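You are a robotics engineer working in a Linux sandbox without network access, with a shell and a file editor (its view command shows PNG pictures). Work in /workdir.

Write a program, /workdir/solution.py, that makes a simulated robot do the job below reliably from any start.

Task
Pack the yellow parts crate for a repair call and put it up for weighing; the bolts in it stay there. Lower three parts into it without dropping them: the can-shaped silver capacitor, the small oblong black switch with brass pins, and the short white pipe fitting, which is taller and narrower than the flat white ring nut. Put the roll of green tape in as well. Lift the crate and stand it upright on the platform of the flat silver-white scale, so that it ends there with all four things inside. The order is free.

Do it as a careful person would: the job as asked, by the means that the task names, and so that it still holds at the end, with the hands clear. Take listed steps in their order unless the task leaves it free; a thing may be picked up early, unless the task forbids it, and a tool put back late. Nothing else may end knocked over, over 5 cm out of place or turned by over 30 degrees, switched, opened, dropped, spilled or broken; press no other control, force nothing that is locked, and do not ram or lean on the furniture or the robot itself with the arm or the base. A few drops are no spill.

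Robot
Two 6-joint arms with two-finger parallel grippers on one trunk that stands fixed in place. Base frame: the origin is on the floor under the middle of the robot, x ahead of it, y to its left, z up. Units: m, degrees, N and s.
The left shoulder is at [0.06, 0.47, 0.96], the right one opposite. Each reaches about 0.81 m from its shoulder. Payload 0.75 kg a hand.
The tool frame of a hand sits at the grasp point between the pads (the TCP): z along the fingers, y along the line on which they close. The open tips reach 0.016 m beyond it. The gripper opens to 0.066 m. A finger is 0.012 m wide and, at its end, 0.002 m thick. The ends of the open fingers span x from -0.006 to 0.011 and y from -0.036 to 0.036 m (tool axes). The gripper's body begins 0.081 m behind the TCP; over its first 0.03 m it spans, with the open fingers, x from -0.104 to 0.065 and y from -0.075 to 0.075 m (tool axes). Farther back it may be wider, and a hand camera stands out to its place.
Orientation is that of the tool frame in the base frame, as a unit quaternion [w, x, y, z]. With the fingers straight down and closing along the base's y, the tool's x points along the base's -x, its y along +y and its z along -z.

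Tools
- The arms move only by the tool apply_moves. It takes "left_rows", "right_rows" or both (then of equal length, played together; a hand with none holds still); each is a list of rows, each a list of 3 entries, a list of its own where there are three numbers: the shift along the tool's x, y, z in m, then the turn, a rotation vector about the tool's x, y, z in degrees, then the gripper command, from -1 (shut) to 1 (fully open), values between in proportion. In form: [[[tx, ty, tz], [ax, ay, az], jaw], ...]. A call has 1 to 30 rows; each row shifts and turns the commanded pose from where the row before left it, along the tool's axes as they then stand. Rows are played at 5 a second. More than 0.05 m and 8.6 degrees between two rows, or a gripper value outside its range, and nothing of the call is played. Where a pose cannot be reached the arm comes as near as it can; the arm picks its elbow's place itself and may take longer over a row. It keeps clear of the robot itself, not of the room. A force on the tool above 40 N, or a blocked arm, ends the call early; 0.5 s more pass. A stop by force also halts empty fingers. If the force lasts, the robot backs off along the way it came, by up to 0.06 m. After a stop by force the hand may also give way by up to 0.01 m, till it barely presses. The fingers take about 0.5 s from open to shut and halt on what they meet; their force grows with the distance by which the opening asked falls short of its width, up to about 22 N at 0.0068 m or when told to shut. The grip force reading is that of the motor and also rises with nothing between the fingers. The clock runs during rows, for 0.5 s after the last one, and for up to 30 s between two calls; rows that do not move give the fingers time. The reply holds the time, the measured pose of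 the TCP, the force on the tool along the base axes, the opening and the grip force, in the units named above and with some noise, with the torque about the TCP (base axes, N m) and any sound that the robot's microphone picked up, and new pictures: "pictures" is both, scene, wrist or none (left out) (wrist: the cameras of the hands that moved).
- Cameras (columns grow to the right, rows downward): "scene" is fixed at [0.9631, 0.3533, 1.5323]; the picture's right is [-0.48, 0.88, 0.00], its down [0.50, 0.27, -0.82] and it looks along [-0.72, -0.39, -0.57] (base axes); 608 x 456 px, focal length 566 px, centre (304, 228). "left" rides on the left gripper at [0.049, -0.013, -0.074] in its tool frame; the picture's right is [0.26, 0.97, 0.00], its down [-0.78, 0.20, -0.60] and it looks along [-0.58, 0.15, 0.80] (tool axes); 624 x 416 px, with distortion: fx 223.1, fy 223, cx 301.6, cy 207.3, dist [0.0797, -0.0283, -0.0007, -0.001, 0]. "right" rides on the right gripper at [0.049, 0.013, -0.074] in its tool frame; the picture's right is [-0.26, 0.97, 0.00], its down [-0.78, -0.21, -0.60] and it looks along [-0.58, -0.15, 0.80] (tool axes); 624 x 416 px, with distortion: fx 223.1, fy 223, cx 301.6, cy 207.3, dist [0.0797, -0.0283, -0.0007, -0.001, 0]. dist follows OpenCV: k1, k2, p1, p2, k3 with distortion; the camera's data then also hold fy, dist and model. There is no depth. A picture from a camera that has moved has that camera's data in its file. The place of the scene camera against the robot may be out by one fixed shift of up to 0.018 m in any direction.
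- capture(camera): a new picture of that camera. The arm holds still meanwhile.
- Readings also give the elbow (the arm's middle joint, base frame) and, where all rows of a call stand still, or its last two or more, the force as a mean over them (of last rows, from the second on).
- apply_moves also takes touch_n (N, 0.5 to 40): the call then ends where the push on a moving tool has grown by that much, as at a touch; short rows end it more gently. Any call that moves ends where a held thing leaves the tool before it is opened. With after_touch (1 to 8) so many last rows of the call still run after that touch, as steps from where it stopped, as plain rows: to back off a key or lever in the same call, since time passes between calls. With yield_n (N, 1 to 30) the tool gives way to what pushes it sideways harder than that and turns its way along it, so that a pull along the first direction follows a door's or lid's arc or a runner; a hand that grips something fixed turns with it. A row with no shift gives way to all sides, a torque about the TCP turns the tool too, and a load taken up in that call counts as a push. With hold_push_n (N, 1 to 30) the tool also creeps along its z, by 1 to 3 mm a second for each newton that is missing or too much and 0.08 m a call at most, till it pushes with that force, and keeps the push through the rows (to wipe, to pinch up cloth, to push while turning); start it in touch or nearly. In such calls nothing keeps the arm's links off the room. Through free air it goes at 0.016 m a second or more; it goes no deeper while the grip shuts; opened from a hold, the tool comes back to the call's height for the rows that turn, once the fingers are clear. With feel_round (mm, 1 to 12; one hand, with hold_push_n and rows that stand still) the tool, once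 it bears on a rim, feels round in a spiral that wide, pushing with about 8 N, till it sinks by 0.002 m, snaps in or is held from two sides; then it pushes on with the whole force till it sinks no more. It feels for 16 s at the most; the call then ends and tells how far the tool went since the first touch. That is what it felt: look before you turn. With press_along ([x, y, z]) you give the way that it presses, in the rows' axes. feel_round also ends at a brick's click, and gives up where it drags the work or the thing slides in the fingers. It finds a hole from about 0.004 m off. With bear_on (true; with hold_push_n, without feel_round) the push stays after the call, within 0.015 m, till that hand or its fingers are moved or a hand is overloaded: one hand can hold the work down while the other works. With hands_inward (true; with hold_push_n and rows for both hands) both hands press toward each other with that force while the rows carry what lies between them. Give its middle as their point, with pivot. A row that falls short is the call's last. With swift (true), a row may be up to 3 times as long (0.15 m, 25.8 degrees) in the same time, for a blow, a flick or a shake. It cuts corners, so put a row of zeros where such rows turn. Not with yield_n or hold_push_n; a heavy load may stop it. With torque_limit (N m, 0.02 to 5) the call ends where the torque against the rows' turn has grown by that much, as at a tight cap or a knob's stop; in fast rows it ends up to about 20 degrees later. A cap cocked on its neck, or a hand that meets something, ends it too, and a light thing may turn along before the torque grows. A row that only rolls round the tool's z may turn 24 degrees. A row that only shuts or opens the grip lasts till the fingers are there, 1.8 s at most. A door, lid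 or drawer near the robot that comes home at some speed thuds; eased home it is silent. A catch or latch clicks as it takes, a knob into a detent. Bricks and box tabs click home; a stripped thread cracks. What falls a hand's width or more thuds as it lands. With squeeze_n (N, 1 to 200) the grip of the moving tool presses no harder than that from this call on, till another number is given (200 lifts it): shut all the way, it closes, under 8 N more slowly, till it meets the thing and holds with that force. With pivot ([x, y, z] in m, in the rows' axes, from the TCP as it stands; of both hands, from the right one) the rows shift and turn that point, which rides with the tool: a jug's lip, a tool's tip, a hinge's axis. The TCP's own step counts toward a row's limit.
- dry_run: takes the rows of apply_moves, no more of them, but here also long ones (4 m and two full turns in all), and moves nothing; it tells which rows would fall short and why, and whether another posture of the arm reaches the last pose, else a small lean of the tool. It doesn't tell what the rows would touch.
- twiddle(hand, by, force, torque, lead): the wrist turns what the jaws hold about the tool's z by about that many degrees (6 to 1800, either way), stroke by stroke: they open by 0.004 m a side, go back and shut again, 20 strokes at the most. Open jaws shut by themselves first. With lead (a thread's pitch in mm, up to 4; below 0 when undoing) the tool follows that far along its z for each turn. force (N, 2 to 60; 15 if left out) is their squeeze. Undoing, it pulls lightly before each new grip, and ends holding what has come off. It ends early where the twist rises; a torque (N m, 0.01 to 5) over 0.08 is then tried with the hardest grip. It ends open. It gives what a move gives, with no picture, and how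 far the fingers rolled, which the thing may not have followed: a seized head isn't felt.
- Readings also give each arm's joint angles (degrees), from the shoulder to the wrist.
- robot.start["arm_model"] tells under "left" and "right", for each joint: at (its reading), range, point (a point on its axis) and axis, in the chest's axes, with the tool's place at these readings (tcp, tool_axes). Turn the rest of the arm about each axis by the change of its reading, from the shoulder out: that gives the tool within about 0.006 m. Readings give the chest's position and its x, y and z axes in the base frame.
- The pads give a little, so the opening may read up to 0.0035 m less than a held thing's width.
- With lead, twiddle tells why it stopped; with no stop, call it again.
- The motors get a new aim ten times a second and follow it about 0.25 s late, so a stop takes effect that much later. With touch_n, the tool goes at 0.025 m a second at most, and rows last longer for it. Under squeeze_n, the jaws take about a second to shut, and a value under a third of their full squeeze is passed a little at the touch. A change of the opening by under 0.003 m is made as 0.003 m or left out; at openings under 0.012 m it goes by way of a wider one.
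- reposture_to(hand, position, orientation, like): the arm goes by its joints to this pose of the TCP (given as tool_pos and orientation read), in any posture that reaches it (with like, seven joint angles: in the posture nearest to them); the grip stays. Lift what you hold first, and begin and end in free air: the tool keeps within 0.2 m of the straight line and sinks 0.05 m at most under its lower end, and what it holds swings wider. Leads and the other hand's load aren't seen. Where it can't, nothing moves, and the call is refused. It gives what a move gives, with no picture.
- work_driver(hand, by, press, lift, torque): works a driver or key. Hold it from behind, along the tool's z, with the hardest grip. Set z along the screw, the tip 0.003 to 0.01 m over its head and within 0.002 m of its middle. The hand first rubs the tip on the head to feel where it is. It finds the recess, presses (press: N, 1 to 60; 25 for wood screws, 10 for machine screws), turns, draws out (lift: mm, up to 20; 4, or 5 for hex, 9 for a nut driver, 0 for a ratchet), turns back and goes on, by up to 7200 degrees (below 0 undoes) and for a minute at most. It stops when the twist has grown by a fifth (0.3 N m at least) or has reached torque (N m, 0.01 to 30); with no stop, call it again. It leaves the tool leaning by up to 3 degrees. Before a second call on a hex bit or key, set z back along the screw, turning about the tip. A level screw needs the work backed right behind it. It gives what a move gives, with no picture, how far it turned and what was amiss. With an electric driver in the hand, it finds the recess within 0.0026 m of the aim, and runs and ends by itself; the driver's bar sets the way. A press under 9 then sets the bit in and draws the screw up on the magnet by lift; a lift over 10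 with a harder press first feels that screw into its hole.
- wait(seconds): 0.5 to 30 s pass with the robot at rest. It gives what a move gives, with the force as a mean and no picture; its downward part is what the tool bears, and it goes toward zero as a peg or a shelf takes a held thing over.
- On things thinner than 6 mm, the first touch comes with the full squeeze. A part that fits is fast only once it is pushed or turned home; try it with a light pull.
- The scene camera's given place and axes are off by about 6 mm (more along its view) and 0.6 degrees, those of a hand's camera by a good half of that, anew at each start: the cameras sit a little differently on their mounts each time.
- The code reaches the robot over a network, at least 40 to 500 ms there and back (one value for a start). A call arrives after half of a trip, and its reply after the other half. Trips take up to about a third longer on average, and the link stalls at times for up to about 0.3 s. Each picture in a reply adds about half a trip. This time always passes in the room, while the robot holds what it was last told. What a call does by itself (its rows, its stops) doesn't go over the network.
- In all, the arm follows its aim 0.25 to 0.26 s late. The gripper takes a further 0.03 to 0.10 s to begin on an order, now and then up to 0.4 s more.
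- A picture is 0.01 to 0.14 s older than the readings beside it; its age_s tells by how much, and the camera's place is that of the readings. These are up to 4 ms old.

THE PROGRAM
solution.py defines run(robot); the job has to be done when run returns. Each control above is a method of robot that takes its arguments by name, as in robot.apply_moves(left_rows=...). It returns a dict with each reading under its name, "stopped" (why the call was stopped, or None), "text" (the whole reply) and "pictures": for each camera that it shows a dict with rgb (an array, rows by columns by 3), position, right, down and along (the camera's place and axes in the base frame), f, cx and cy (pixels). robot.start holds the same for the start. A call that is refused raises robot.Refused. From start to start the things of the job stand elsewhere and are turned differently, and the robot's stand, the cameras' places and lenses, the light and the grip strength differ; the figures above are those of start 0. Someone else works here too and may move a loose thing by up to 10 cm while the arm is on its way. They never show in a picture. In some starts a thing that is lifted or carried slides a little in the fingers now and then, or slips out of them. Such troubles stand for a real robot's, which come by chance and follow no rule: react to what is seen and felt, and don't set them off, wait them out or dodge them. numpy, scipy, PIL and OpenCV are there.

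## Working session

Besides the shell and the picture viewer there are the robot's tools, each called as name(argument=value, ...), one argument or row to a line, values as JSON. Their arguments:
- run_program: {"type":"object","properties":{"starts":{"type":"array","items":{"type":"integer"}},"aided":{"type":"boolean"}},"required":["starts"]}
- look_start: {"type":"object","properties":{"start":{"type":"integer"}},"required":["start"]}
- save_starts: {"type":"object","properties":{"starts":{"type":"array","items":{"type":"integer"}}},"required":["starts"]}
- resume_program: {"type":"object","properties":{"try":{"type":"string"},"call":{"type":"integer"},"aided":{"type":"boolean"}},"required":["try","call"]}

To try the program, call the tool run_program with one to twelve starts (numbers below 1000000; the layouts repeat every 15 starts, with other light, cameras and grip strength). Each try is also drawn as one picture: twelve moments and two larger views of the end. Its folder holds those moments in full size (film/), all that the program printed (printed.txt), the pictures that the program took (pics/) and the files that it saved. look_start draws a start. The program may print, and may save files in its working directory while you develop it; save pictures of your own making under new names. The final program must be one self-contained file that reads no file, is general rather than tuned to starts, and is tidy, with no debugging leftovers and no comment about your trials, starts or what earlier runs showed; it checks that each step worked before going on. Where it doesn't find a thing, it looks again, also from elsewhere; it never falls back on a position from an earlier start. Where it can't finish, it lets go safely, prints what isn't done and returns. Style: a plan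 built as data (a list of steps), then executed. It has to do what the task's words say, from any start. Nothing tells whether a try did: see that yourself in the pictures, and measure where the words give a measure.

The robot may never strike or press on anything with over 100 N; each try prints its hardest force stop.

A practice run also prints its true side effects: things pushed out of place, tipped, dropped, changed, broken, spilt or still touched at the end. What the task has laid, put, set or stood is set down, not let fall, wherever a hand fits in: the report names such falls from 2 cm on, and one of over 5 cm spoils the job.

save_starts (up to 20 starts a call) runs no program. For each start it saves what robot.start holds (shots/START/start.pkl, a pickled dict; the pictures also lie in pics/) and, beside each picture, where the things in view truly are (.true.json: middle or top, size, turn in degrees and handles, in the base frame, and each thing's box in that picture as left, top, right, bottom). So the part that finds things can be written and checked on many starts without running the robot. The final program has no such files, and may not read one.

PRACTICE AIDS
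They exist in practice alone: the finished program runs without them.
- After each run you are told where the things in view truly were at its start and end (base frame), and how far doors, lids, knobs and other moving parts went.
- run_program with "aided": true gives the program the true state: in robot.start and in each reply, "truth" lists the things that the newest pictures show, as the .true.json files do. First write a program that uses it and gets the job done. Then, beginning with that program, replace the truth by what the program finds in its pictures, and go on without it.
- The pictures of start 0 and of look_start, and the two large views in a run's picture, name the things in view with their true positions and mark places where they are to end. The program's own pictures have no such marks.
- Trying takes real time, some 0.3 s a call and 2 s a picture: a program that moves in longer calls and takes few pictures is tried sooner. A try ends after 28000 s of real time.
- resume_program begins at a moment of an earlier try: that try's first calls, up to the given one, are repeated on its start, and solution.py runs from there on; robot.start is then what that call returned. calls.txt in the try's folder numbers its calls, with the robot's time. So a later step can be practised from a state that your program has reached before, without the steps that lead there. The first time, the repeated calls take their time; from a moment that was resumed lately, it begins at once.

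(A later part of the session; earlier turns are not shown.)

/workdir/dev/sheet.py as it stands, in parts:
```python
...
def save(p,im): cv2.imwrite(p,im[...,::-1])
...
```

run_program(
  starts=[135,136,137,138,139,140,141,142,143,144,145,146],
)

```text
start 135: the program ran to its end; ended at 283 s after 121 calls; force stops 0; side effects: none; picture: runs/020_start135/film.png
truly, at the start (base frame, m): run capacitor middle [0.375, 0.168, 0.909], turned -57.0 degrees; parts bin middle [0.37, 0.0, 0.922], turned 0.0 degrees; pressure switch middle [0.427, 0.279, 0.873], turned -99.0 degrees; union tailpiece middle [0.411, -0.318, 0.881], turned 115.0 degrees; insulating tape middle [0.413, -0.18, 0.869], turned -8.0 degrees; kitchen scale pan top [0.55, 0.018, 0.878], turned 0.0 degrees; hex bolt middle [0.34, 0.063, 0.869], turned 13.0 degrees; hex bolt middle [0.341, 0.023, 0.869], turned -10.0 degrees; hex bolt middle [0.395, 0.065, 0.869], turned 24.0 degrees; hex bolt middle [0.397, 0.016, 0.869], turned -5.0 degrees; hex bolt middle [0.346, -0.026, 0.869], turned 2.0 degrees; hex bolt middle [0.392, -0.022, 0.869], turned 2.0 degrees; hex bolt middle [0.343, -0.065, 0.869], turned -18.0 degrees; hex bolt middle [0.402, -0.072, 0.869], turned -4.0 degrees; housing screw middle [0.515, -0.64, 0.864], turned -10.0 degrees; kitchen scale middle [0.55, 0.0, 0.869], turned 0.0 degrees
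truly, at the end (base frame, m): run capacitor middle [0.529, 0.069, 0.931], turned 11.0 degrees; parts bin middle [0.529, 0.023, 0.94], turned -11.0 degrees; pressure switch middle [0.535, 0.025, 0.9], turned 175.0 degrees; union tailpiece middle [0.529, -0.024, 0.915], turned 104.0 degrees; insulating tape middle [0.546, -0.059, 0.891], turned -98.0 degrees; kitchen scale pan top [0.55, 0.018, 0.878], turned 0.0 degrees; housing screw middle [0.515, -0.64, 0.864], turned -10.0 degrees; pliers middle [0.428, -0.837, 0.868], turned -20.0 degrees; wire brush middle [0.6, -0.72, 0.88], turned -82.0 degrees
truly, parts that move: kitchen scale tare button slides from 0 (shut) to 2 (open) mm: -0 at the start, -0 to -0 on the way, -0 at the end
The packed crate stands on the scale.

start 136: the program ran to its end; ended at 289 s after 125 calls; force stops 0; side effects: none; picture: runs/020_start136/film.png
truly, at the start (base frame, m): run capacitor middle [0.415, 0.216, 0.909], turned -41.0 degrees; parts bin middle [0.352, -0.032, 0.922], turned -4.0 degrees; pressure switch middle [0.492, 0.162, 0.873], turned 111.0 degrees; union tailpiece middle [0.472, -0.382, 0.881], turned 125.0 degrees; insulating tape middle [0.337, -0.36, 0.869], turned -178.0 degrees; kitchen scale pan top [0.55, -0.032, 0.878], turned 0.0 degrees; hex bolt middle [0.32, -0.095, 0.869], turned -22.0 degrees; hex bolt middle [0.326, -0.056, 0.869], turned -2.0 degrees; hex bolt middle [0.378, -0.106, 0.869], turned -8.0 degrees; hex bolt middle [0.373, -0.056, 0.869], turned -2.0 degrees; hex bolt middle [0.325, -0.007, 0.869], turned -14.0 degrees; hex bolt middle [0.38, -0.018, 0.869], turned -9.0 degrees; hex bolt middle [0.327, 0.033, 0.869], turned 8.0 degrees; hex bolt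 middle [0.382, 0.031, 0.869], turned 20.0 degrees; long nut driver middle [0.548, 0.437, 0.871], turned -90.0 degrees; kitchen scale middle [0.55, -0.05, 0.869], turned 0.0 degrees
truly, at the end (base frame, m): run capacitor middle [0.548, 0.048, 0.934], turned -155.0 degrees; parts bin middle [0.531, -0.028, 0.94], turned -11.0 degrees; pressure switch middle [0.553, -0.03, 0.899], turned -10.0 degrees; union tailpiece middle [0.515, -0.094, 0.918], turned 118.0 degrees; insulating tape middle [0.546, -0.107, 0.891], turned 174.0 degrees; kitchen scale pan top [0.55, -0.032, 0.878], turned 0.0 degrees; long nut driver middle [0.548, 0.437, 0.871], turned -90.0 degrees; steel parts dish middle [0.45, 0.79, 0.881], turned -90.0 degrees; rubber mallet middle [0.65, 0.72, 0.889], turned -86.0 degrees; pliers middle [0.428, -0.887, 0.868], turned -20.0 degrees
truly, parts that move: kitchen scale tare button slides from 0 (shut) to 2 (open) mm: -0 at the start, -0 to -0 on the way, -0 at the end; puller spindle slides from -60 (shut) to 2 (open) mm: 0 at the start, 0 to 0 on the way, 0 at the end; upper puller jaw turns from -6 (shut) to 28 (open) degrees: 19.3 at the start, 19.3 to 19.3 on the way, 19.3 at the end; front puller jaw turns from -6 (shut) to 28 (open) degrees: -1.2 at the start, -1.2 to -1.2 on the way, -1.2 at the end
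The packed crate stands on the scale.

start 137: the program ran to its end; ended at 326 s after 133 calls; force stops 0; side effects: none; picture: runs/020_start137/film.png
truly, at the start (base frame, m): run capacitor middle [0.379, 0.166, 0.909], turned 30.0 degrees; parts bin middle [0.354, -0.056, 0.922], turned -13.0 degrees; pressure switch middle [0.45, 0.254, 0.873], turned 36.0 degrees; union tailpiece middle [0.421, -0.388, 0.881], turned -52.0 degrees; insulating tape middle [0.37, -0.243, 0.869], turned 28.0 degrees; kitchen scale pan top [0.55, -0.032, 0.878], turned 0.0 degrees; hex bolt middle [0.313, -0.114, 0.869], turned -30.0 degrees; hex bolt middle [0.325, -0.076, 0.869], turned -10.0 degrees; hex bolt middle [0.369, -0.133, 0.869], turned -17.0 degrees; hex bolt middle [0.371, -0.083, 0.869], turned -11.0 degrees; hex bolt middle [0.331, -0.027, 0.869], turned -23.0 degrees; hex bolt middle [0.383, -0.046, 0.869], turned -18.0 degrees; hex bolt middle [0.339, 0.012, 0.869], turned 0.0 degrees; long nut driver middle [0.548, 0.437, 0.871], turned -90.0 degrees; kitchen scale middle [0.55, -0.05, 0.869], turned 0.0 degrees
truly, at the end (base frame, m): run capacitor middle [0.532, 0.019, 0.931], turned -78.0 degrees; parts bin middle [0.532, -0.023, 0.94], turned -11.0 degrees; pressure switch middle [0.54, -0.023, 0.895], turned 175.0 degrees; union tailpiece middle [0.52, -0.096, 0.916], turned -81.0 degrees; insulating tape middle [0.552, -0.103, 0.891], turned -27.0 degrees; long nut driver middle [0.548, 0.437, 0.871], turned -90.0 degrees; pliers middle [0.428, -0.887, 0.868], turned -20.0 degrees
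truly, parts that move: kitchen scale tare button slides from 0 (shut) to 2 (open) mm: -0 at the start, -0 to -0 on the way, -0 at the end; upper puller jaw turns from -6 (shut) to 28 (open) degrees: 19.3 at the start, 19.3 to 19.3 on the way, 19.3 at the end; front puller jaw turns from -6 (shut) to 28 (open) degrees: -1.2 at the start, -1.2 to -1.2 on the way, -1.2 at the end
The packed crate stands on the scale.

start 138: the program ran to its end; ended at 314 s after 135 calls; force stops 0; side effects: none; picture: runs/020_start138/film.png
truly, at the start (base frame, m): run capacitor middle [0.36, 0.114, 0.909], turned -131.0 degrees; parts bin middle [0.37, -0.05, 0.922], turned 0.0 degrees; pressure switch middle [0.477, 0.253, 0.873], turned 149.0 degrees; union tailpiece middle [0.511, -0.322, 0.881], turned -20.0 degrees; insulating tape middle [0.355, -0.351, 0.869], turned -2.0 degrees; kitchen scale pan top [0.55, -0.032, 0.878], turned 0.0 degrees; hex bolt middle [0.343, -0.115, 0.869], turned -18.0 degrees; hex bolt middle [0.34, 0.013, 0.869], turned 13.0 degrees; hex bolt middle [0.346, -0.076, 0.869], turned 2.0 degrees; hex bolt middle [0.341, -0.027, 0.869], turned -10.0 degrees; hex bolt middle [0.395, 0.015, 0.869], turned 24.0 degrees; hex bolt middle [0.402, -0.122, 0.869], turned -4.0 degrees; hex bolt middle [0.392, -0.072, 0.869], turned 2.0 degrees; hex bolt middle [0.397, -0.034, 0.869], turned -5.0 degrees; kitchen scale middle [0.55, -0.05, 0.869], turned 0.0 degrees
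truly, at the end (base frame, m): run capacitor middle [0.534, 0.009, 0.931], turned -155.0 degrees; parts bin middle [0.53, -0.026, 0.94], turned -11.0 degrees; pressure switch middle [0.535, -0.029, 0.895], turned 164.0 degrees; union tailpiece middle [0.516, -0.073, 0.915], turned -12.0 degrees; insulating tape middle [0.543, -0.11, 0.895], turned -18.0 degrees; pliers middle [0.428, -0.887, 0.868], turned -20.0 degrees
truly, parts that move: kitchen scale tare button slides from 0 (shut) to 2 (open) mm: -0 at the start, -0 to -0 on the way, -0 at the end; upper puller jaw turns from -6 (shut) to 28 (open) degrees: 19.3 at the start, 19.3 to 19.3 on the way, 19.3 at the end; front puller jaw turns from -6 (shut) to 28 (open) degrees: -1.2 at the start, -1.2 to -1.2 on the way, -1.2 at the end; puller spindle slides from -60 (shut) to 2 (open) mm: 0 at the start, 0 to 0 on the way, 0 at the end
put the switch into the crate: the switch is not where it was
The packed crate stands on the scale.

start 139: the program ran to its end; ended at 310 s after 127 calls; force stops 0; side effects: none; picture: runs/020_start139/film.png
truly, at the start (base frame, m): run capacitor middle [0.278, 0.246, 0.909], turned 154.0 degrees; parts bin middle [0.32, -0.05, 0.922], turned 0.0 degrees; pressure switch middle [0.426, 0.161, 0.873], turned -151.0 degrees; union tailpiece middle [0.395, -0.343, 0.881], turned -66.0 degrees; insulating tape middle [0.292, -0.289, 0.869], turned -70.0 degrees; kitchen scale pan top [0.5, -0.032, 0.878], turned 0.0 degrees; hex bolt middle [0.293, -0.116, 0.869], turned -18.0 degrees; hex bolt middle [0.296, -0.076, 0.869], turned 2.0 degrees; hex bolt middle [0.29, 0.013, 0.869], turned 13.0 degrees; hex bolt middle [0.351, -0.122,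 0.869], turned -4.0 degrees; hex bolt middle [0.345, 0.015, 0.869], turned 24.0 degrees; hex bolt middle [0.342, -0.073, 0.869], turned 2.0 degrees; hex bolt middle [0.291, -0.027, 0.869], turned -10.0 degrees; hex bolt middle [0.347, -0.034, 0.869], turned -5.0 degrees; kitchen scale middle [0.5, -0.05, 0.869], turned 0.0 degrees; kitchen scale tare button middle [0.555, -0.136, 0.879], slid to -0.0 (shut 0.0, open 0.002)
truly, at the end (base frame, m): run capacitor middle [0.44, -0.021, 0.908], turned -29.0 degrees; parts bin middle [0.481, -0.022, 0.94], turned -11.0 degrees; pressure switch middle [0.5, -0.043, 0.895], turned -155.0 degrees; union tailpiece middle [0.429, -0.101, 0.918], turned -19.0 degrees; insulating tape middle [0.486, -0.1, 0.895], turned -73.0 degrees; long nut driver middle [0.498, 0.437, 0.871], turned -90.0 degrees; steel parts dish middle [0.4, 0.79, 0.881], turned -90.0 degrees; rubber mallet middle [0.6, 0.72, 0.889], turned -86.0 degrees; wire brush middle [0.55, -0.77, 0.88], turned -82.0 degrees; pliers middle [0.378, -0.888, 0.868], turned -20.0 degrees
truly, parts that move: kitchen scale tare button slides from 0 (shut) to 2 (open) mm: -0 at the start, -0 to -0 on the way, -0 at the end
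The packed crate stands on the scale.

start 140: the program ran to its end; ended at 313 s after 135 calls; force stops 0; side effects: none; picture: runs/020_start140/film.png
truly, at the start (base frame, m): run capacitor middle [0.402, 0.085, 0.909], turned 65.0 degrees; parts bin middle [0.37, -0.1, 0.922], turned 0.0 degrees; pressure switch middle [0.534, 0.169, 0.873], turned 12.0 degrees; union tailpiece middle [0.427, -0.294, 0.881], turned -42.0 degrees; insulating tape middle [0.311, -0.398, 0.869], turned 48.0 degrees; kitchen scale pan top [0.55, -0.082, 0.878], turned 0.0 degrees; hex bolt middle [0.343, -0.165, 0.869], turned -18.0 degrees; hex bolt middle [0.346, -0.126, 0.869], turned 2.0 degrees; hex bolt middle [0.402, -0.172, 0.869], turned -4.0 degrees; hex bolt middle [0.392, -0.122, 0.869], turned 2.0 degrees; hex bolt middle [0.341, -0.077, 0.869], turned -10.0 degrees; hex bolt middle [0.397, -0.084, 0.869], turned -5.0 degrees; hex bolt middle [0.34, -0.037, 0.869], turned 13.0 degrees; hex bolt middle [0.395, -0.035, 0.869], turned 24.0 degrees; long nut driver middle [0.548, 0.387, 0.871], turned -90.0 degrees; kitchen scale middle [0.55, -0.1, 0.869], turned 0.0 degrees
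truly, at the end (base frame, m): run capacitor middle [0.545, -0.007, 0.931], turned 16.0 degrees; parts bin middle [0.55, -0.051, 0.94], turned 0.0 degrees; pressure switch middle [0.567, -0.103, 0.895], turned 8.0 degrees; union tailpiece middle [0.53, -0.116, 0.915], turned -139.0 degrees; insulating tape middle [0.588, -0.074, 0.908], turned 54.0 degrees; steel parts dish middle [0.45, 0.74, 0.881], turned -90.0 degrees; long nut driver middle [0.548, 0.387, 0.871], turned -90.0 degrees; rubber mallet middle [0.65, 0.67, 0.889], turned -86.0 degrees
truly, parts that move: kitchen scale tare button slides from 0 (shut) to 2 (open) mm: -0 at the start, -0 to -0 on the way, -0 at the end; shaft seal box lid turns from 0 (shut) to 150 (open) degrees: -0 at the start, -0 to -0 on the way, -0 at the end
put the tape into the crate: the fingers missed the tape
The packed crate stands on the scale.

start 141: the program ran to its end; ended at 315 s after 131 calls; force stops 0; side effects: none; picture: runs/020_start141/film.png
truly, at the start (base frame, m): run capacitor middle [0.255, 0.208, 0.909], turned 31.0 degrees; parts bin middle [0.311, -0.046, 0.922], turned -172.0 degrees; pressure switch middle [0.373, 0.236, 0.873], turned 35.0 degrees; union tailpiece middle [0.454, -0.276, 0.881], turned -166.0 degrees; insulating tape middle [0.31, -0.271, 0.869], turned 75.0 degrees; kitchen scale pan top [0.5, -0.032, 0.878], turned 0.0 degrees; hex bolt middle [0.296, -0.114, 0.869], turned -148.0 degrees; hex bolt middle [0.35, -0.104, 0.869], turned -159.0 degrees; hex bolt middle [0.287, -0.066, 0.869], turned -176.0 degrees; hex bolt middle [0.343, -0.064, 0.869], turned 179.0 degrees; hex bolt middle [0.286, -0.027, 0.869], turned -170.0 degrees;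 hex bolt middle [0.331, -0.017, 0.869], turned -169.0 degrees; long nut driver middle [0.498, 0.437, 0.871], turned -90.0 degrees; hex bolt middle [0.328, 0.023, 0.869], turned 171.0 degrees; hex bolt middle [0.269, 0.021, 0.869], turned -175.0 degrees; kitchen scale middle [0.5, -0.05, 0.869], turned 0.0 degrees
truly, at the end (base frame, m): run capacitor middle [0.45, 0.024, 0.931], turned 19.0 degrees; parts bin middle [0.478, -0.028, 0.94], turned 168.0 degrees; pressure switch middle [0.496, -0.021, 0.9], turned 172.0 degrees; union tailpiece middle [0.429, -0.061, 0.914], turned -135.0 degrees; insulating tape middle [0.476, -0.073, 0.897], turned -33.0 degrees; long nut driver middle [0.498, 0.437, 0.871], turned -90.0 degrees; wire brush middle [0.55, -0.77, 0.88], turned -82.0 degrees; pliers middle [0.378, -0.887, 0.868], turned -20.0 degrees
truly, parts that move: kitchen scale tare button slides from 0 (shut) to 2 (open) mm: -0 at the start, -0 to -0 on the way, -0 at the end
The packed crate stands on the scale.

start 142: the program ran to its end; ended at 330 s after 134 calls; force stops 0; side effects: none; picture: runs/020_start142/film.png
truly, at the start (base frame, m): run capacitor middle [0.405, 0.273, 0.909], turned -108.0 degrees; parts bin middle [0.365, -0.061, 0.922], turned 0.0 degrees; pressure switch middle [0.516, 0.262, 0.873], turned 179.0 degrees; union tailpiece middle [0.514, -0.258, 0.881], turned 101.0 degrees; insulating tape middle [0.331, -0.365, 0.869], turned -13.0 degrees; kitchen scale pan top [0.55, -0.032, 0.878], turned 0.0 degrees; hex bolt middle [0.338, -0.126, 0.869], turned -18.0 degrees; hex bolt middle [0.341, -0.087, 0.869], turned 2.0 degrees; hex bolt middle [0.336, -0.038, 0.869], turned -10.0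 degrees; hex bolt middle [0.387, -0.084, 0.869], turned 1.0 degrees; hex bolt middle [0.396, -0.133, 0.869], turned -4.0 degrees; hex bolt middle [0.335, 0.002, 0.869], turned 12.0 degrees; hex bolt middle [0.392, -0.045, 0.869], turned -5.0 degrees; long nut driver middle [0.548, 0.437, 0.871], turned -90.0 degrees; kitchen scale middle [0.55, -0.05, 0.869], turned 0.0 degrees; kitchen scale tare button middle [0.605, -0.136, 0.879], slid to -0.0 (shut 0.0, open 0.002)
truly, at the end (base frame, m): run capacitor middle [0.525, 0.023, 0.935], turned 132.0 degrees; parts bin middle [0.528, -0.023, 0.94], turned -11.0 degrees; pressure switch middle [0.539, -0.025, 0.895], turned 168.0 degrees; union tailpiece middle [0.517, -0.072, 0.914], turned 117.0 degrees; insulating tape middle [0.544, -0.105, 0.891], turned -21.0 degrees; long nut driver middle [0.548, 0.437, 0.871], turned -90.0 degrees; pliers middle [0.428, -0.888, 0.868], turned -20.0 degrees
truly, parts that move: kitchen scale tare button slides from 0 (shut) to 2 (open) mm: -0 at the start, -0 to -0 on the way, -0 at the end; shaft seal box lid turns from 0 (shut) to 150 (open) degrees: -0 at the start, -0 to -0 on the way, -0 at the end; repair kit box lid turns from 0 (shut) to 150 (open) degrees: -0 at the start, -0 to -0 on the way, -0 at the end
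put the tape into the crate: the tape is not where it was
The packed crate stands on the scale.

start 143: the program ran to its end; ended at 295 s after 122 calls; force stops 0; side effects: none; picture: runs/020_start143/film.png
truly, at the start (base frame, m): run capacitor middle [0.307, 0.121, 0.909], turned 92.0 degrees; parts bin middle [0.37, -0.05, 0.922], turned 0.0 degrees; pressure switch middle [0.431, 0.191, 0.873], turned -59.0 degrees; union tailpiece middle [0.499, -0.305, 0.881], turned -10.0 degrees; insulating tape middle [0.362, -0.353, 0.869], turned 136.0 degrees; kitchen scale pan top [0.55, -0.032, 0.878], turned 0.0 degrees; hex bolt middle [0.343, -0.115, 0.869], turned -18.0 degrees; hex bolt middle [0.402, -0.122, 0.869], turned -4.0 degrees; hex bolt middle [0.346, -0.076, 0.869], turned 2.0 degrees; hex bolt middle [0.392, -0.072, 0.869], turned 2.0 degrees; hex bolt middle [0.341, -0.027, 0.869], turned -10.0 degrees; hex bolt middle [0.397, -0.034, 0.869], turned -5.0 degrees; hex bolt middle [0.34, 0.013, 0.869], turned 13.0 degrees; long nut driver middle [0.548, 0.437, 0.871], turned -90.0 degrees; hex bolt middle [0.395, 0.015, 0.869], turned 24.0 degrees; kitchen scale middle [0.55, -0.05, 0.869], turned 0.0 degrees
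truly, at the end (base frame, m): run capacitor middle [0.582, 0.01, 0.931], turned 135.0 degrees; parts bin middle [0.529, -0.023, 0.94], turned -11.0 degrees; pressure switch middle [0.548, -0.033, 0.895], turned -10.0 degrees; union tailpiece middle [0.511, -0.09, 0.92], turned -19.0 degrees; insulating tape middle [0.537, -0.107, 0.895], turned 126.0 degrees; pliers middle [0.428, -0.887, 0.868], turned -20.0 degrees
truly, parts that move: kitchen scale tare button slides from 0 (shut) to 2 (open) mm: -0 at the start, -0 to -0 on the way, -0 at the end; upper puller jaw turns from -6 (shut) to 28 (open) degrees: 19.3 at the start, 19.3 to 19.3 on the way, 19.3 at the end
The packed crate stands on the scale.

start 144: the program ran to its end; ended at 287 s after 119 calls; force stops 0; side effects: none; picture: runs/020_start144/film.png
truly, at the start (base frame, m): run capacitor middle [0.457, 0.288, 0.909], turned -81.0 degrees; parts bin middle [0.355, -0.02, 0.922], turned -168.0 degrees; pressure switch middle [0.543, 0.196, 0.873], turned -5.0 degrees; union tailpiece middle [0.468, -0.264, 0.881], turned 164.0 degrees; insulating tape middle [0.359, -0.247, 0.869], turned -141.0 degrees; kitchen scale pan top [0.55, 0.018, 0.878], turned 0.0 degrees; hex bolt middle [0.344, -0.089, 0.869], turned -144.0 degrees; hex bolt middle [0.332, -0.042, 0.869], turned -173.0 degrees; hex bolt middle [0.309, 0.044, 0.869], turned -172.0 degrees; hex bolt middle [0.329, -0.003, 0.869], turned -166.0 degrees; hex bolt middle [0.397, -0.075, 0.869], turned -155.0 degrees; hex bolt middle [0.368, 0.05, 0.869], turned 174.0 degrees; hex bolt middle [0.388, -0.037, 0.869], turned -178.0 degrees; hex bolt middle [0.373, 0.01, 0.869], turned -166.0 degrees;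 kitchen scale middle [0.55, 0.0, 0.869], turned 0.0 degrees; kitchen scale tare button middle [0.605, -0.086, 0.879], slid to -0.0 (shut 0.0, open 0.002)
truly, at the end (base frame, m): run capacitor middle [0.539, 0.074, 0.931], turned -103.0 degrees; parts bin middle [0.531, 0.024, 0.94], turned 169.0 degrees; pressure switch middle [0.556, 0.026, 0.898], turned -5.0 degrees; union tailpiece middle [0.496, -0.011, 0.914], turned -148.0 degrees; insulating tape middle [0.544, -0.024, 0.898], turned -149.0 degrees; kitchen scale pan top [0.55, 0.018, 0.878], turned 0.0 degrees; housing screw middle [0.515, -0.64, 0.864], turned -10.0 degrees; long nut driver middle [0.548, 0.487, 0.871], turned -90.0 degrees; housing screw middle [0.523, -0.675, 0.864], turned -1.0 degrees; pliers middle [0.428, -0.838, 0.868], turned -20.0 degrees; steel parts dish middle [0.45, 0.84, 0.881], turned -90.0 degrees; wire brush middle [0.6, -0.72, 0.88], turned -82.0 degrees; rubber mallet middle [0.65, 0.77, 0.889], turned -86.0 degrees
truly, parts that move: kitchen scale tare button slides from 0 (shut) to 2 (open) mm: -0 at the start, -0 to -0 on the way, -0 at the end; shaft seal box lid turns from 0 (shut) to 150 (open) degrees: -0 at the start, -0 to -0 on the way, -0 at the end; repair kit box lid turns from 0 (shut) to 150 (open) degrees: -0 at the start, -0 to -0 on the way, -0 at the end
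The packed crate stands on the scale.

start 145: the program ran to its end; ended at 299 s after 129 calls; force stops 0; side effects: none; picture: runs/020_start145/film.png
truly, at the start (base frame, m): run capacitor middle [0.338, 0.171, 0.909], turned 85.0 degrees; parts bin middle [0.373, -0.055, 0.922], turned -178.0 degrees; pressure switch middle [0.584, 0.145, 0.873], turned -37.0 degrees; union tailpiece middle [0.436, -0.258, 0.881], turned -141.0 degrees; insulating tape middle [0.32, -0.263, 0.869], turned -166.0 degrees; kitchen scale pan top [0.55, -0.032, 0.878], turned 0.0 degrees; hex bolt middle [0.35, -0.121, 0.869], turned -154.0 degrees; hex bolt middle [0.347, -0.072, 0.869], turned 177.0 degrees; hex bolt middle [0.35, -0.033, 0.869], turned -176.0 degrees; hex bolt middle [0.405, -0.117, 0.869], turned -166.0 degrees; hex bolt middle [0.402, -0.077, 0.869], turned 172.0 degrees; hex bolt middle [0.339, 0.016, 0.869], turned 178.0 degrees; hex bolt middle [0.396, -0.028, 0.869], turned -176.0 degrees; long nut driver middle [0.548, 0.437, 0.871], turned -90.0 degrees; kitchen scale middle [0.55, -0.05, 0.869], turned 0.0 degrees
truly, at the end (base frame, m): run capacitor middle [0.545, 0.061, 0.931], turned 110.0 degrees; parts bin middle [0.528, -0.026, 0.94], turned 169.0 degrees; pressure switch middle [0.554, -0.017, 0.898], turned -9.0 degrees; union tailpiece middle [0.527, -0.097, 0.917], turned 107.0 degrees; insulating tape middle [0.549, -0.065, 0.899], turned -175.0 degrees; long nut driver middle [0.548, 0.437, 0.871], turned -90.0 degrees; steel parts dish middle [0.45, 0.79, 0.881], turned -90.0 degrees; pliers middle [0.428, -0.888, 0.868], turned -20.0 degrees
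truly, parts that move: kitchen scale tare button slides from 0 (shut) to 2 (open) mm: -0 at the start, -0 to -0 on the way, -0 at the end; shaft seal box lid turns from 0 (shut) to 150 (open) degrees: -0 at the start, -0 to -0 on the way, -0 at the end; repair kit box lid turns from 0 (shut) to 150 (open) degrees: -0 at the start, -0 to -0 on the way, -0 at the end; bearing box lid turns from 0 (shut) to 150 (open) degrees: -0 at the start, -0 to -0 on the way, -0 at the end; puller spindle slides from -60 (shut) to 2 (open) mm: 0 at the start, 0 to 0 on the way, 0 at the end
The packed crate stands on the scale.

start 146: the program ran to its end; ended at 322 s after 123 calls; force stops 0; side effects: none; picture: runs/020_start146/film.png
truly, at the start (base frame, m): run capacitor middle [0.367, 0.295, 0.909], turned 30.0 degrees; parts bin middle [0.354, -0.03, 0.922], turned -180.0 degrees; pressure switch middle [0.521, 0.244, 0.873], turned -104.0 degrees; union tailpiece middle [0.478, -0.228, 0.881], turned -58.0 degrees; insulating tape middle [0.358, -0.322, 0.869], turned -21.0 degrees; kitchen scale pan top [0.55, 0.018, 0.878], turned 0.0 degrees; hex bolt middle [0.329, -0.095, 0.869], turned -156.0 degrees; hex bolt middle [0.322, 0.042, 0.869], turned 176.0 degrees; hex bolt middle [0.327, -0.046, 0.869], turned 175.0 degrees; hex bolt middle [0.384, -0.093, 0.869], turned -167.0 degrees; hex bolt middle [0.332, -0.008, 0.869], turned -178.0 degrees; hex bolt middle [0.383, -0.053, 0.869], turned 170.0 degrees; hex bolt middle [0.381, 0.035, 0.869], turned 162.0 degrees; hex bolt middle [0.378, -0.004, 0.869], turned -177.0 degrees; kitchen scale middle [0.55, 0.0, 0.869], turned 0.0 degrees
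truly, at the end (base frame, m): run capacitor middle [0.545, 0.068, 0.934], turned 28.0 degrees; parts bin middle [0.532, 0.02, 0.94], turned 169.0 degrees; pressure switch middle [0.548, 0.03, 0.9], turned 174.0 degrees; union tailpiece middle [0.509, -0.039, 0.919], turned -71.0 degrees; insulating tape middle [0.55, -0.025, 0.899], turned -35.0 degrees; kitchen scale pan top [0.55, 0.018, 0.878], turned 0.0 degrees; housing screw middle [0.515, -0.64, 0.864], turned -10.0 degrees; housing screw middle [0.523, -0.675, 0.864], turned -1.0 degrees; pliers middle [0.428, -0.838, 0.868], turned -20.0 degrees; wire brush middle [0.6, -0.72, 0.88], turned -82.0 degrees
truly, parts that move: kitchen scale tare button slides from 0 (shut) to 2 (open) mm: -0 at the start, -0 to -0 on the way, -0 at the end; shaft seal box lid turns from 0 (shut) to 150 (open) degrees: -0 at the start, -0 to -0 on the way, -0 at the end; repair kit box lid turns from 0 (shut) to 150 (open) degrees: -0 at the start, -0 to -0 on the way, -0 at the end
The packed crate stands on the scale.
```

View /workdir/runs/020_start139/film.png

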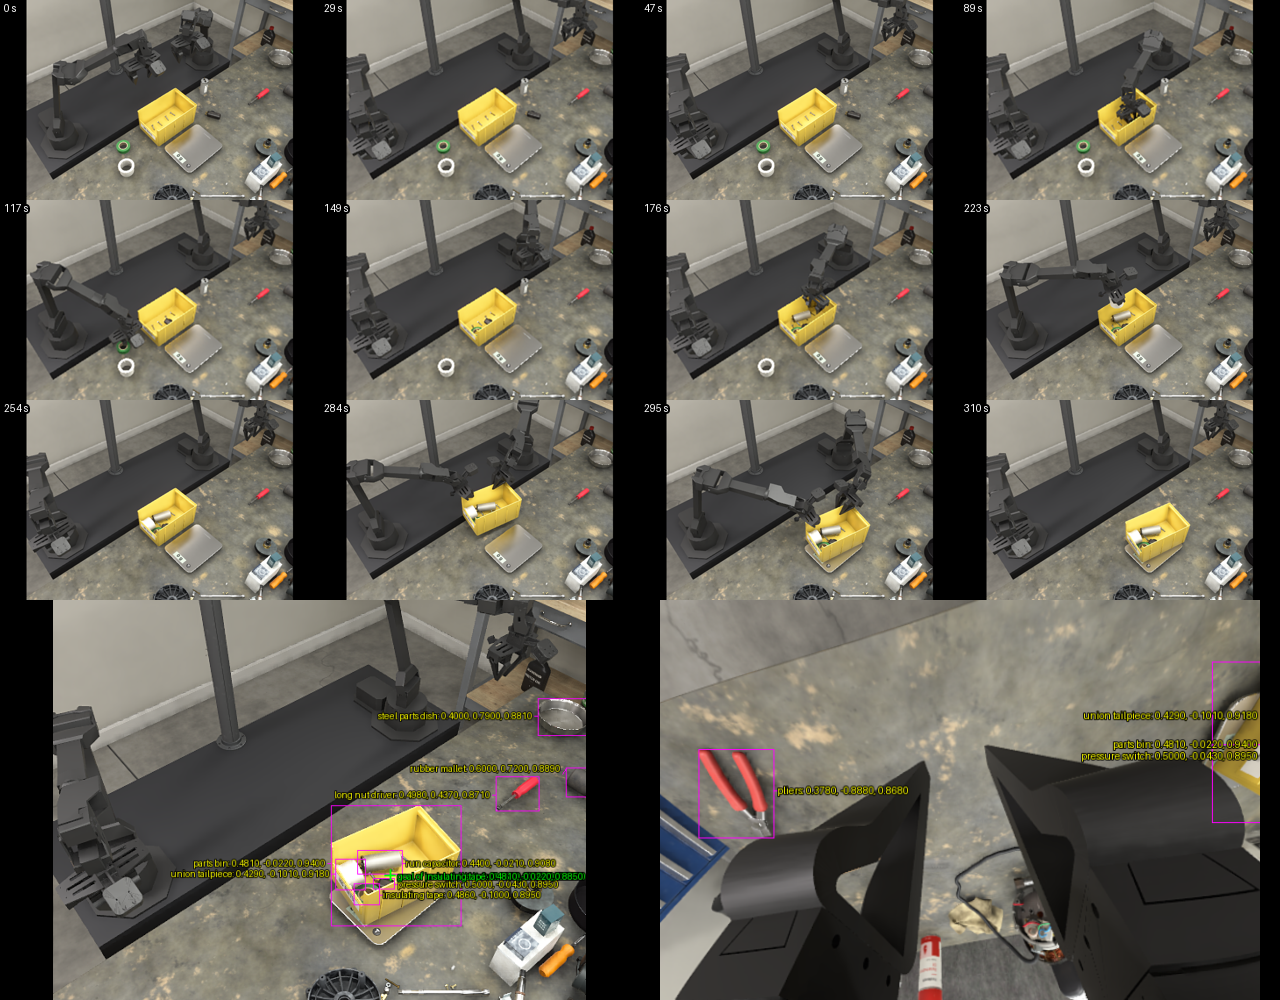

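View /workdir/runs/020_start140/film.png

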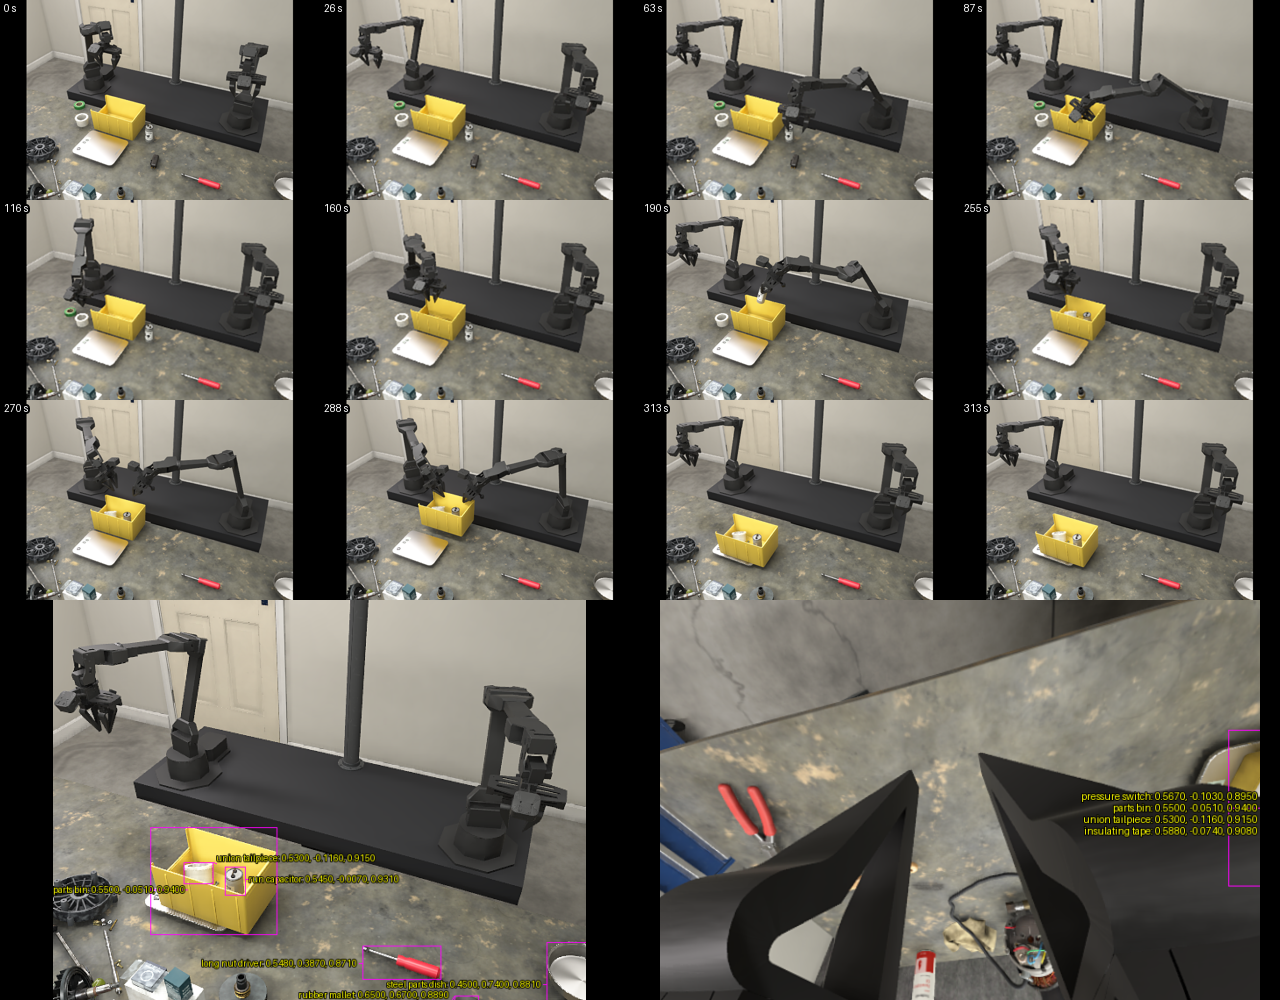

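```bash
cd /workdir; ls runs/020_start140 runs/020_start140/pics | head -80; cat runs/020_start140/calls.txt | head -70 | cut -c1-200
```

```text
runs/020_start140:
calls.txt
film
film.png
pics
printed.txt
solution.py

runs/020_start140/pics:
000_left.json
000_left.png
000_right.json
000_right.png
000_scene.json
000_scene.png
004_scene.json
004_scene.png
007_left.json
007_left.png
012_right.json
012_right.png
015_scene.json
015_scene.png
016_scene.json
016_scene.png
017_scene.json
017_scene.png
020_left.json
020_left.png
025_left.json
025_left.png
035_scene.json
035_scene.png
036_left.json
036_left.png
043_left.json
043_left.png
048_right.json
048_right.png
052_right.json
052_right.png
061_scene.json
061_scene.png
063_right.json
063_right.png
067_right.json
067_right.png
073_scene.json
073_scene.png
074_right.json
074_right.png
081_right.json
081_right.png
085_left.json
085_left.png
090_left.json
090_left.png
096_scene.json
096_scene.png
097_left.json
097_left.png
104_left.json
104_left.png
108_right.json
108_right.png
112_right.json
112_right.png
118_scene.json
118_scene.png
119_right.json
119_right.png
126_right.json
126_right.png
128_scene.json
128_scene.png
129_scene.json
129_scene.png
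130_scene.json
130_scene.png
133_scene.json
1 1.6 s apply_moves
2 5.1 s apply_moves
3 5.3 s capture
4 19.6 s apply_moves
5 19.8 s capture
6 21.1 s apply_moves
7 26.2 s apply_moves
8 30.3 s apply_moves
9 30.4 s capture
10 34.8 s apply_moves
11 35.0 s capture
12 35.4 s capture
13 42.4 s capture
14 58.1 s apply_moves
15 58.2 s capture
16 61.5 s apply_moves
17 63.1 s apply_moves
18 65.8 s apply_moves
19 66.0 s capture
20 68.4 s apply_moves
21 69.2 s apply_moves
22 70.1 s apply_moves
23 71.0 s apply_moves
24 72.6 s apply_moves
25 76.2 s apply_moves
26 80.5 s apply_moves
27 80.7 s capture
28 81.0 s capture
29 87.4 s apply_moves
30 88.3 s apply_moves
31 92.1 s apply_moves
32 93.6 s apply_moves
33 93.8 s capture
34 96.1 s apply_moves
35 101.2 s apply_moves
36 103.1 s apply_moves
37 103.2 s capture
38 110.2 s apply_moves
39 112.9 s apply_moves
40 113.1 s capture
41 115.1 s apply_moves
42 116.2 s apply_moves
43 117.9 s wait
44 119.4 s apply_moves
45 122.9 s apply_moves
46 125.0 s apply_moves
47 125.1 s capture
48 127.2 s apply_moves
49 127.3 s capture
50 135.9 s apply_moves
51 138.6 s apply_moves
52 138.8 s capture
53 141.0 s apply_moves
54 142.1 s apply_moves
55 145.6 s apply_moves
56 148.8 s apply_moves
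57 149.0 s capture
58 149.3 s capture
59 154.8 s apply_moves
60 155.7 s apply_moves
61 156.8 s apply_moves
62 159.7 s apply_moves
63 160.6 s apply_moves
64 160.8 s capture
65 165.2 s apply_moves
66 169.7 s apply_moves
67 169.9 s capture
68 174.3 s apply_moves
69 177.0 s apply_moves
70 178.9 s apply_moves
```

```bash
cd /workdir; ls runs/020_start139/pics | grep png | tr '\n' ' '; python3 - <<'E'
from PIL import Image
import glob
def sheet(fs,out,cols=3):
    ims=[Image.open(f).convert('RGB').resize((624,416)) for f in fs]
    rows=(len(ims)+cols-1)//cols
    S=Image.new('RGB',(624*cols,416*rows))
    for i,m in enumerate(ims): S.paste(m,(624*(i%cols),416*(i//cols)))
    S.save(out)
sheet([f'runs/020_start140/pics/{n}.png' for n in ('048_right','052_right','063_right','067_right')],'dev/b.png',2)
E
```

```text
000_left.png 000_right.png 000_scene.png 004_scene.png 007_left.png 012_right.png 015_scene.png 016_scene.png 017_scene.png 020_left.png 024_left.png 033_scene.png 034_left.png 042_left.png 046_right.png 050_right.png 056_scene.png 057_right.png 063_right.png 067_left.png 071_left.png 081_scene.png 082_left.png 089_left.png 093_right.png 095_right.png 099_right.png 105_scene.png 106_right.png 112_right.png 115_left.png 119_scene.png 120_scene.png 121_scene.png 124_scene.png 125_left.png 126_right.png 130_scene.png 134_scene.png 135_scene.png 137_scene.png 138_scene.png 140_scene.png 141_scene.png 144_scene.png 149_scene.png 150_scene.png 151_scene.png 
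```

View /workdir/dev/b.png

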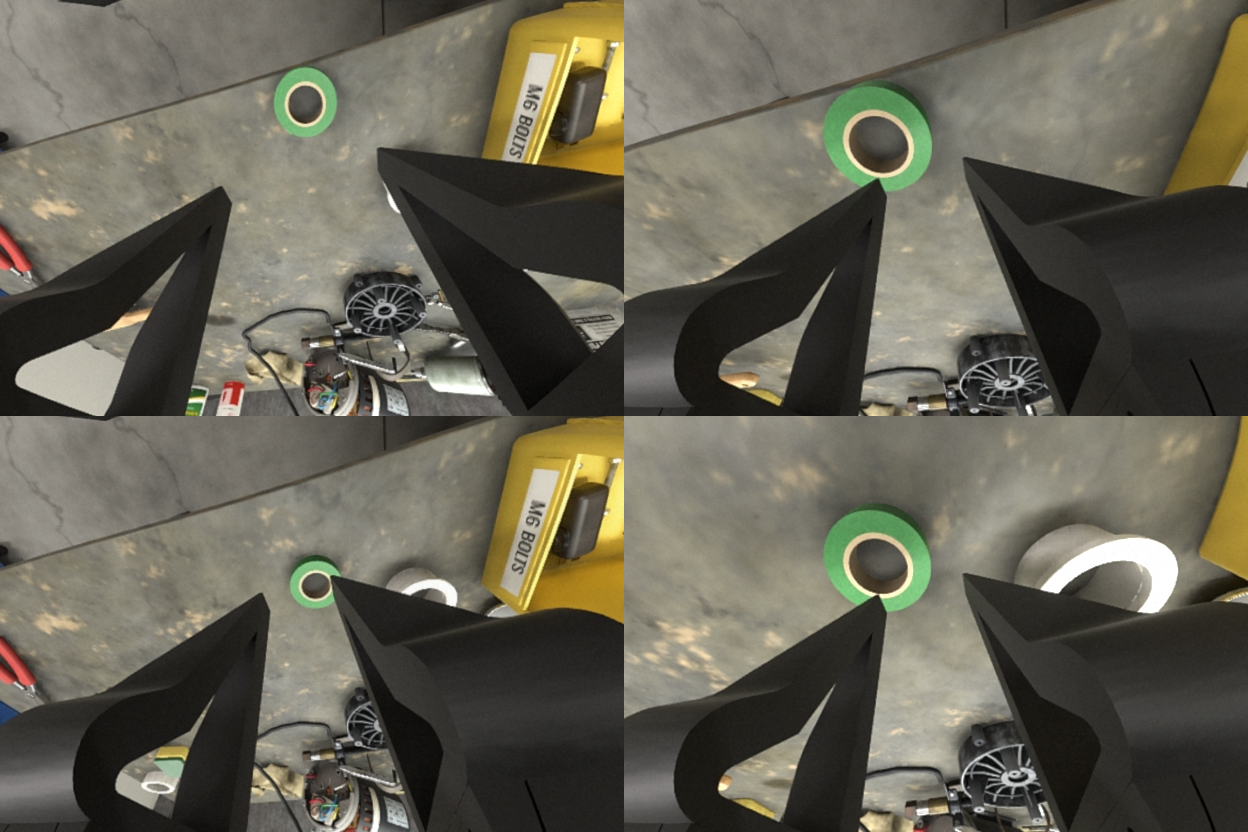

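```bash
cd /workdir; python3 - <<'E'
from PIL import Image
import glob
def sheet(fs,out,cols=3):
    ims=[Image.open(f).convert('RGB').resize((624,416)) for f in fs]
    rows=(len(ims)+cols-1)//cols
    S=Image.new('RGB',(624*cols,416*rows))
    for i,m in enumerate(ims): S.paste(m,(624*(i%cols),416*(i//cols)))
    S.save(out)
sheet([f'runs/020_start139/pics/{n}.png' for n in ('063_right','071_left','082_left','089_left')],'dev/b.png',2)
E
sed -n 55,75p runs/020_start139/calls.txt
```

```text
55 151.1 s capture
56 153.4 s apply_moves
57 154.3 s apply_moves
58 155.3 s apply_moves
59 156.3 s apply_moves
60 158.0 s apply_moves
61 161.6 s apply_moves
62 167.0 s apply_moves
63 167.3 s capture
64 167.8 s capture
65 174.2 s apply_moves
66 175.2 s apply_moves
67 176.3 s apply_moves
68 178.8 s apply_moves
69 183.2 s apply_moves
70 183.5 s capture
71 189.2 s apply_moves
72 194.1 s apply_moves
73 194.3 s capture
74 198.8 s apply_moves
75 199.1 s capture
```

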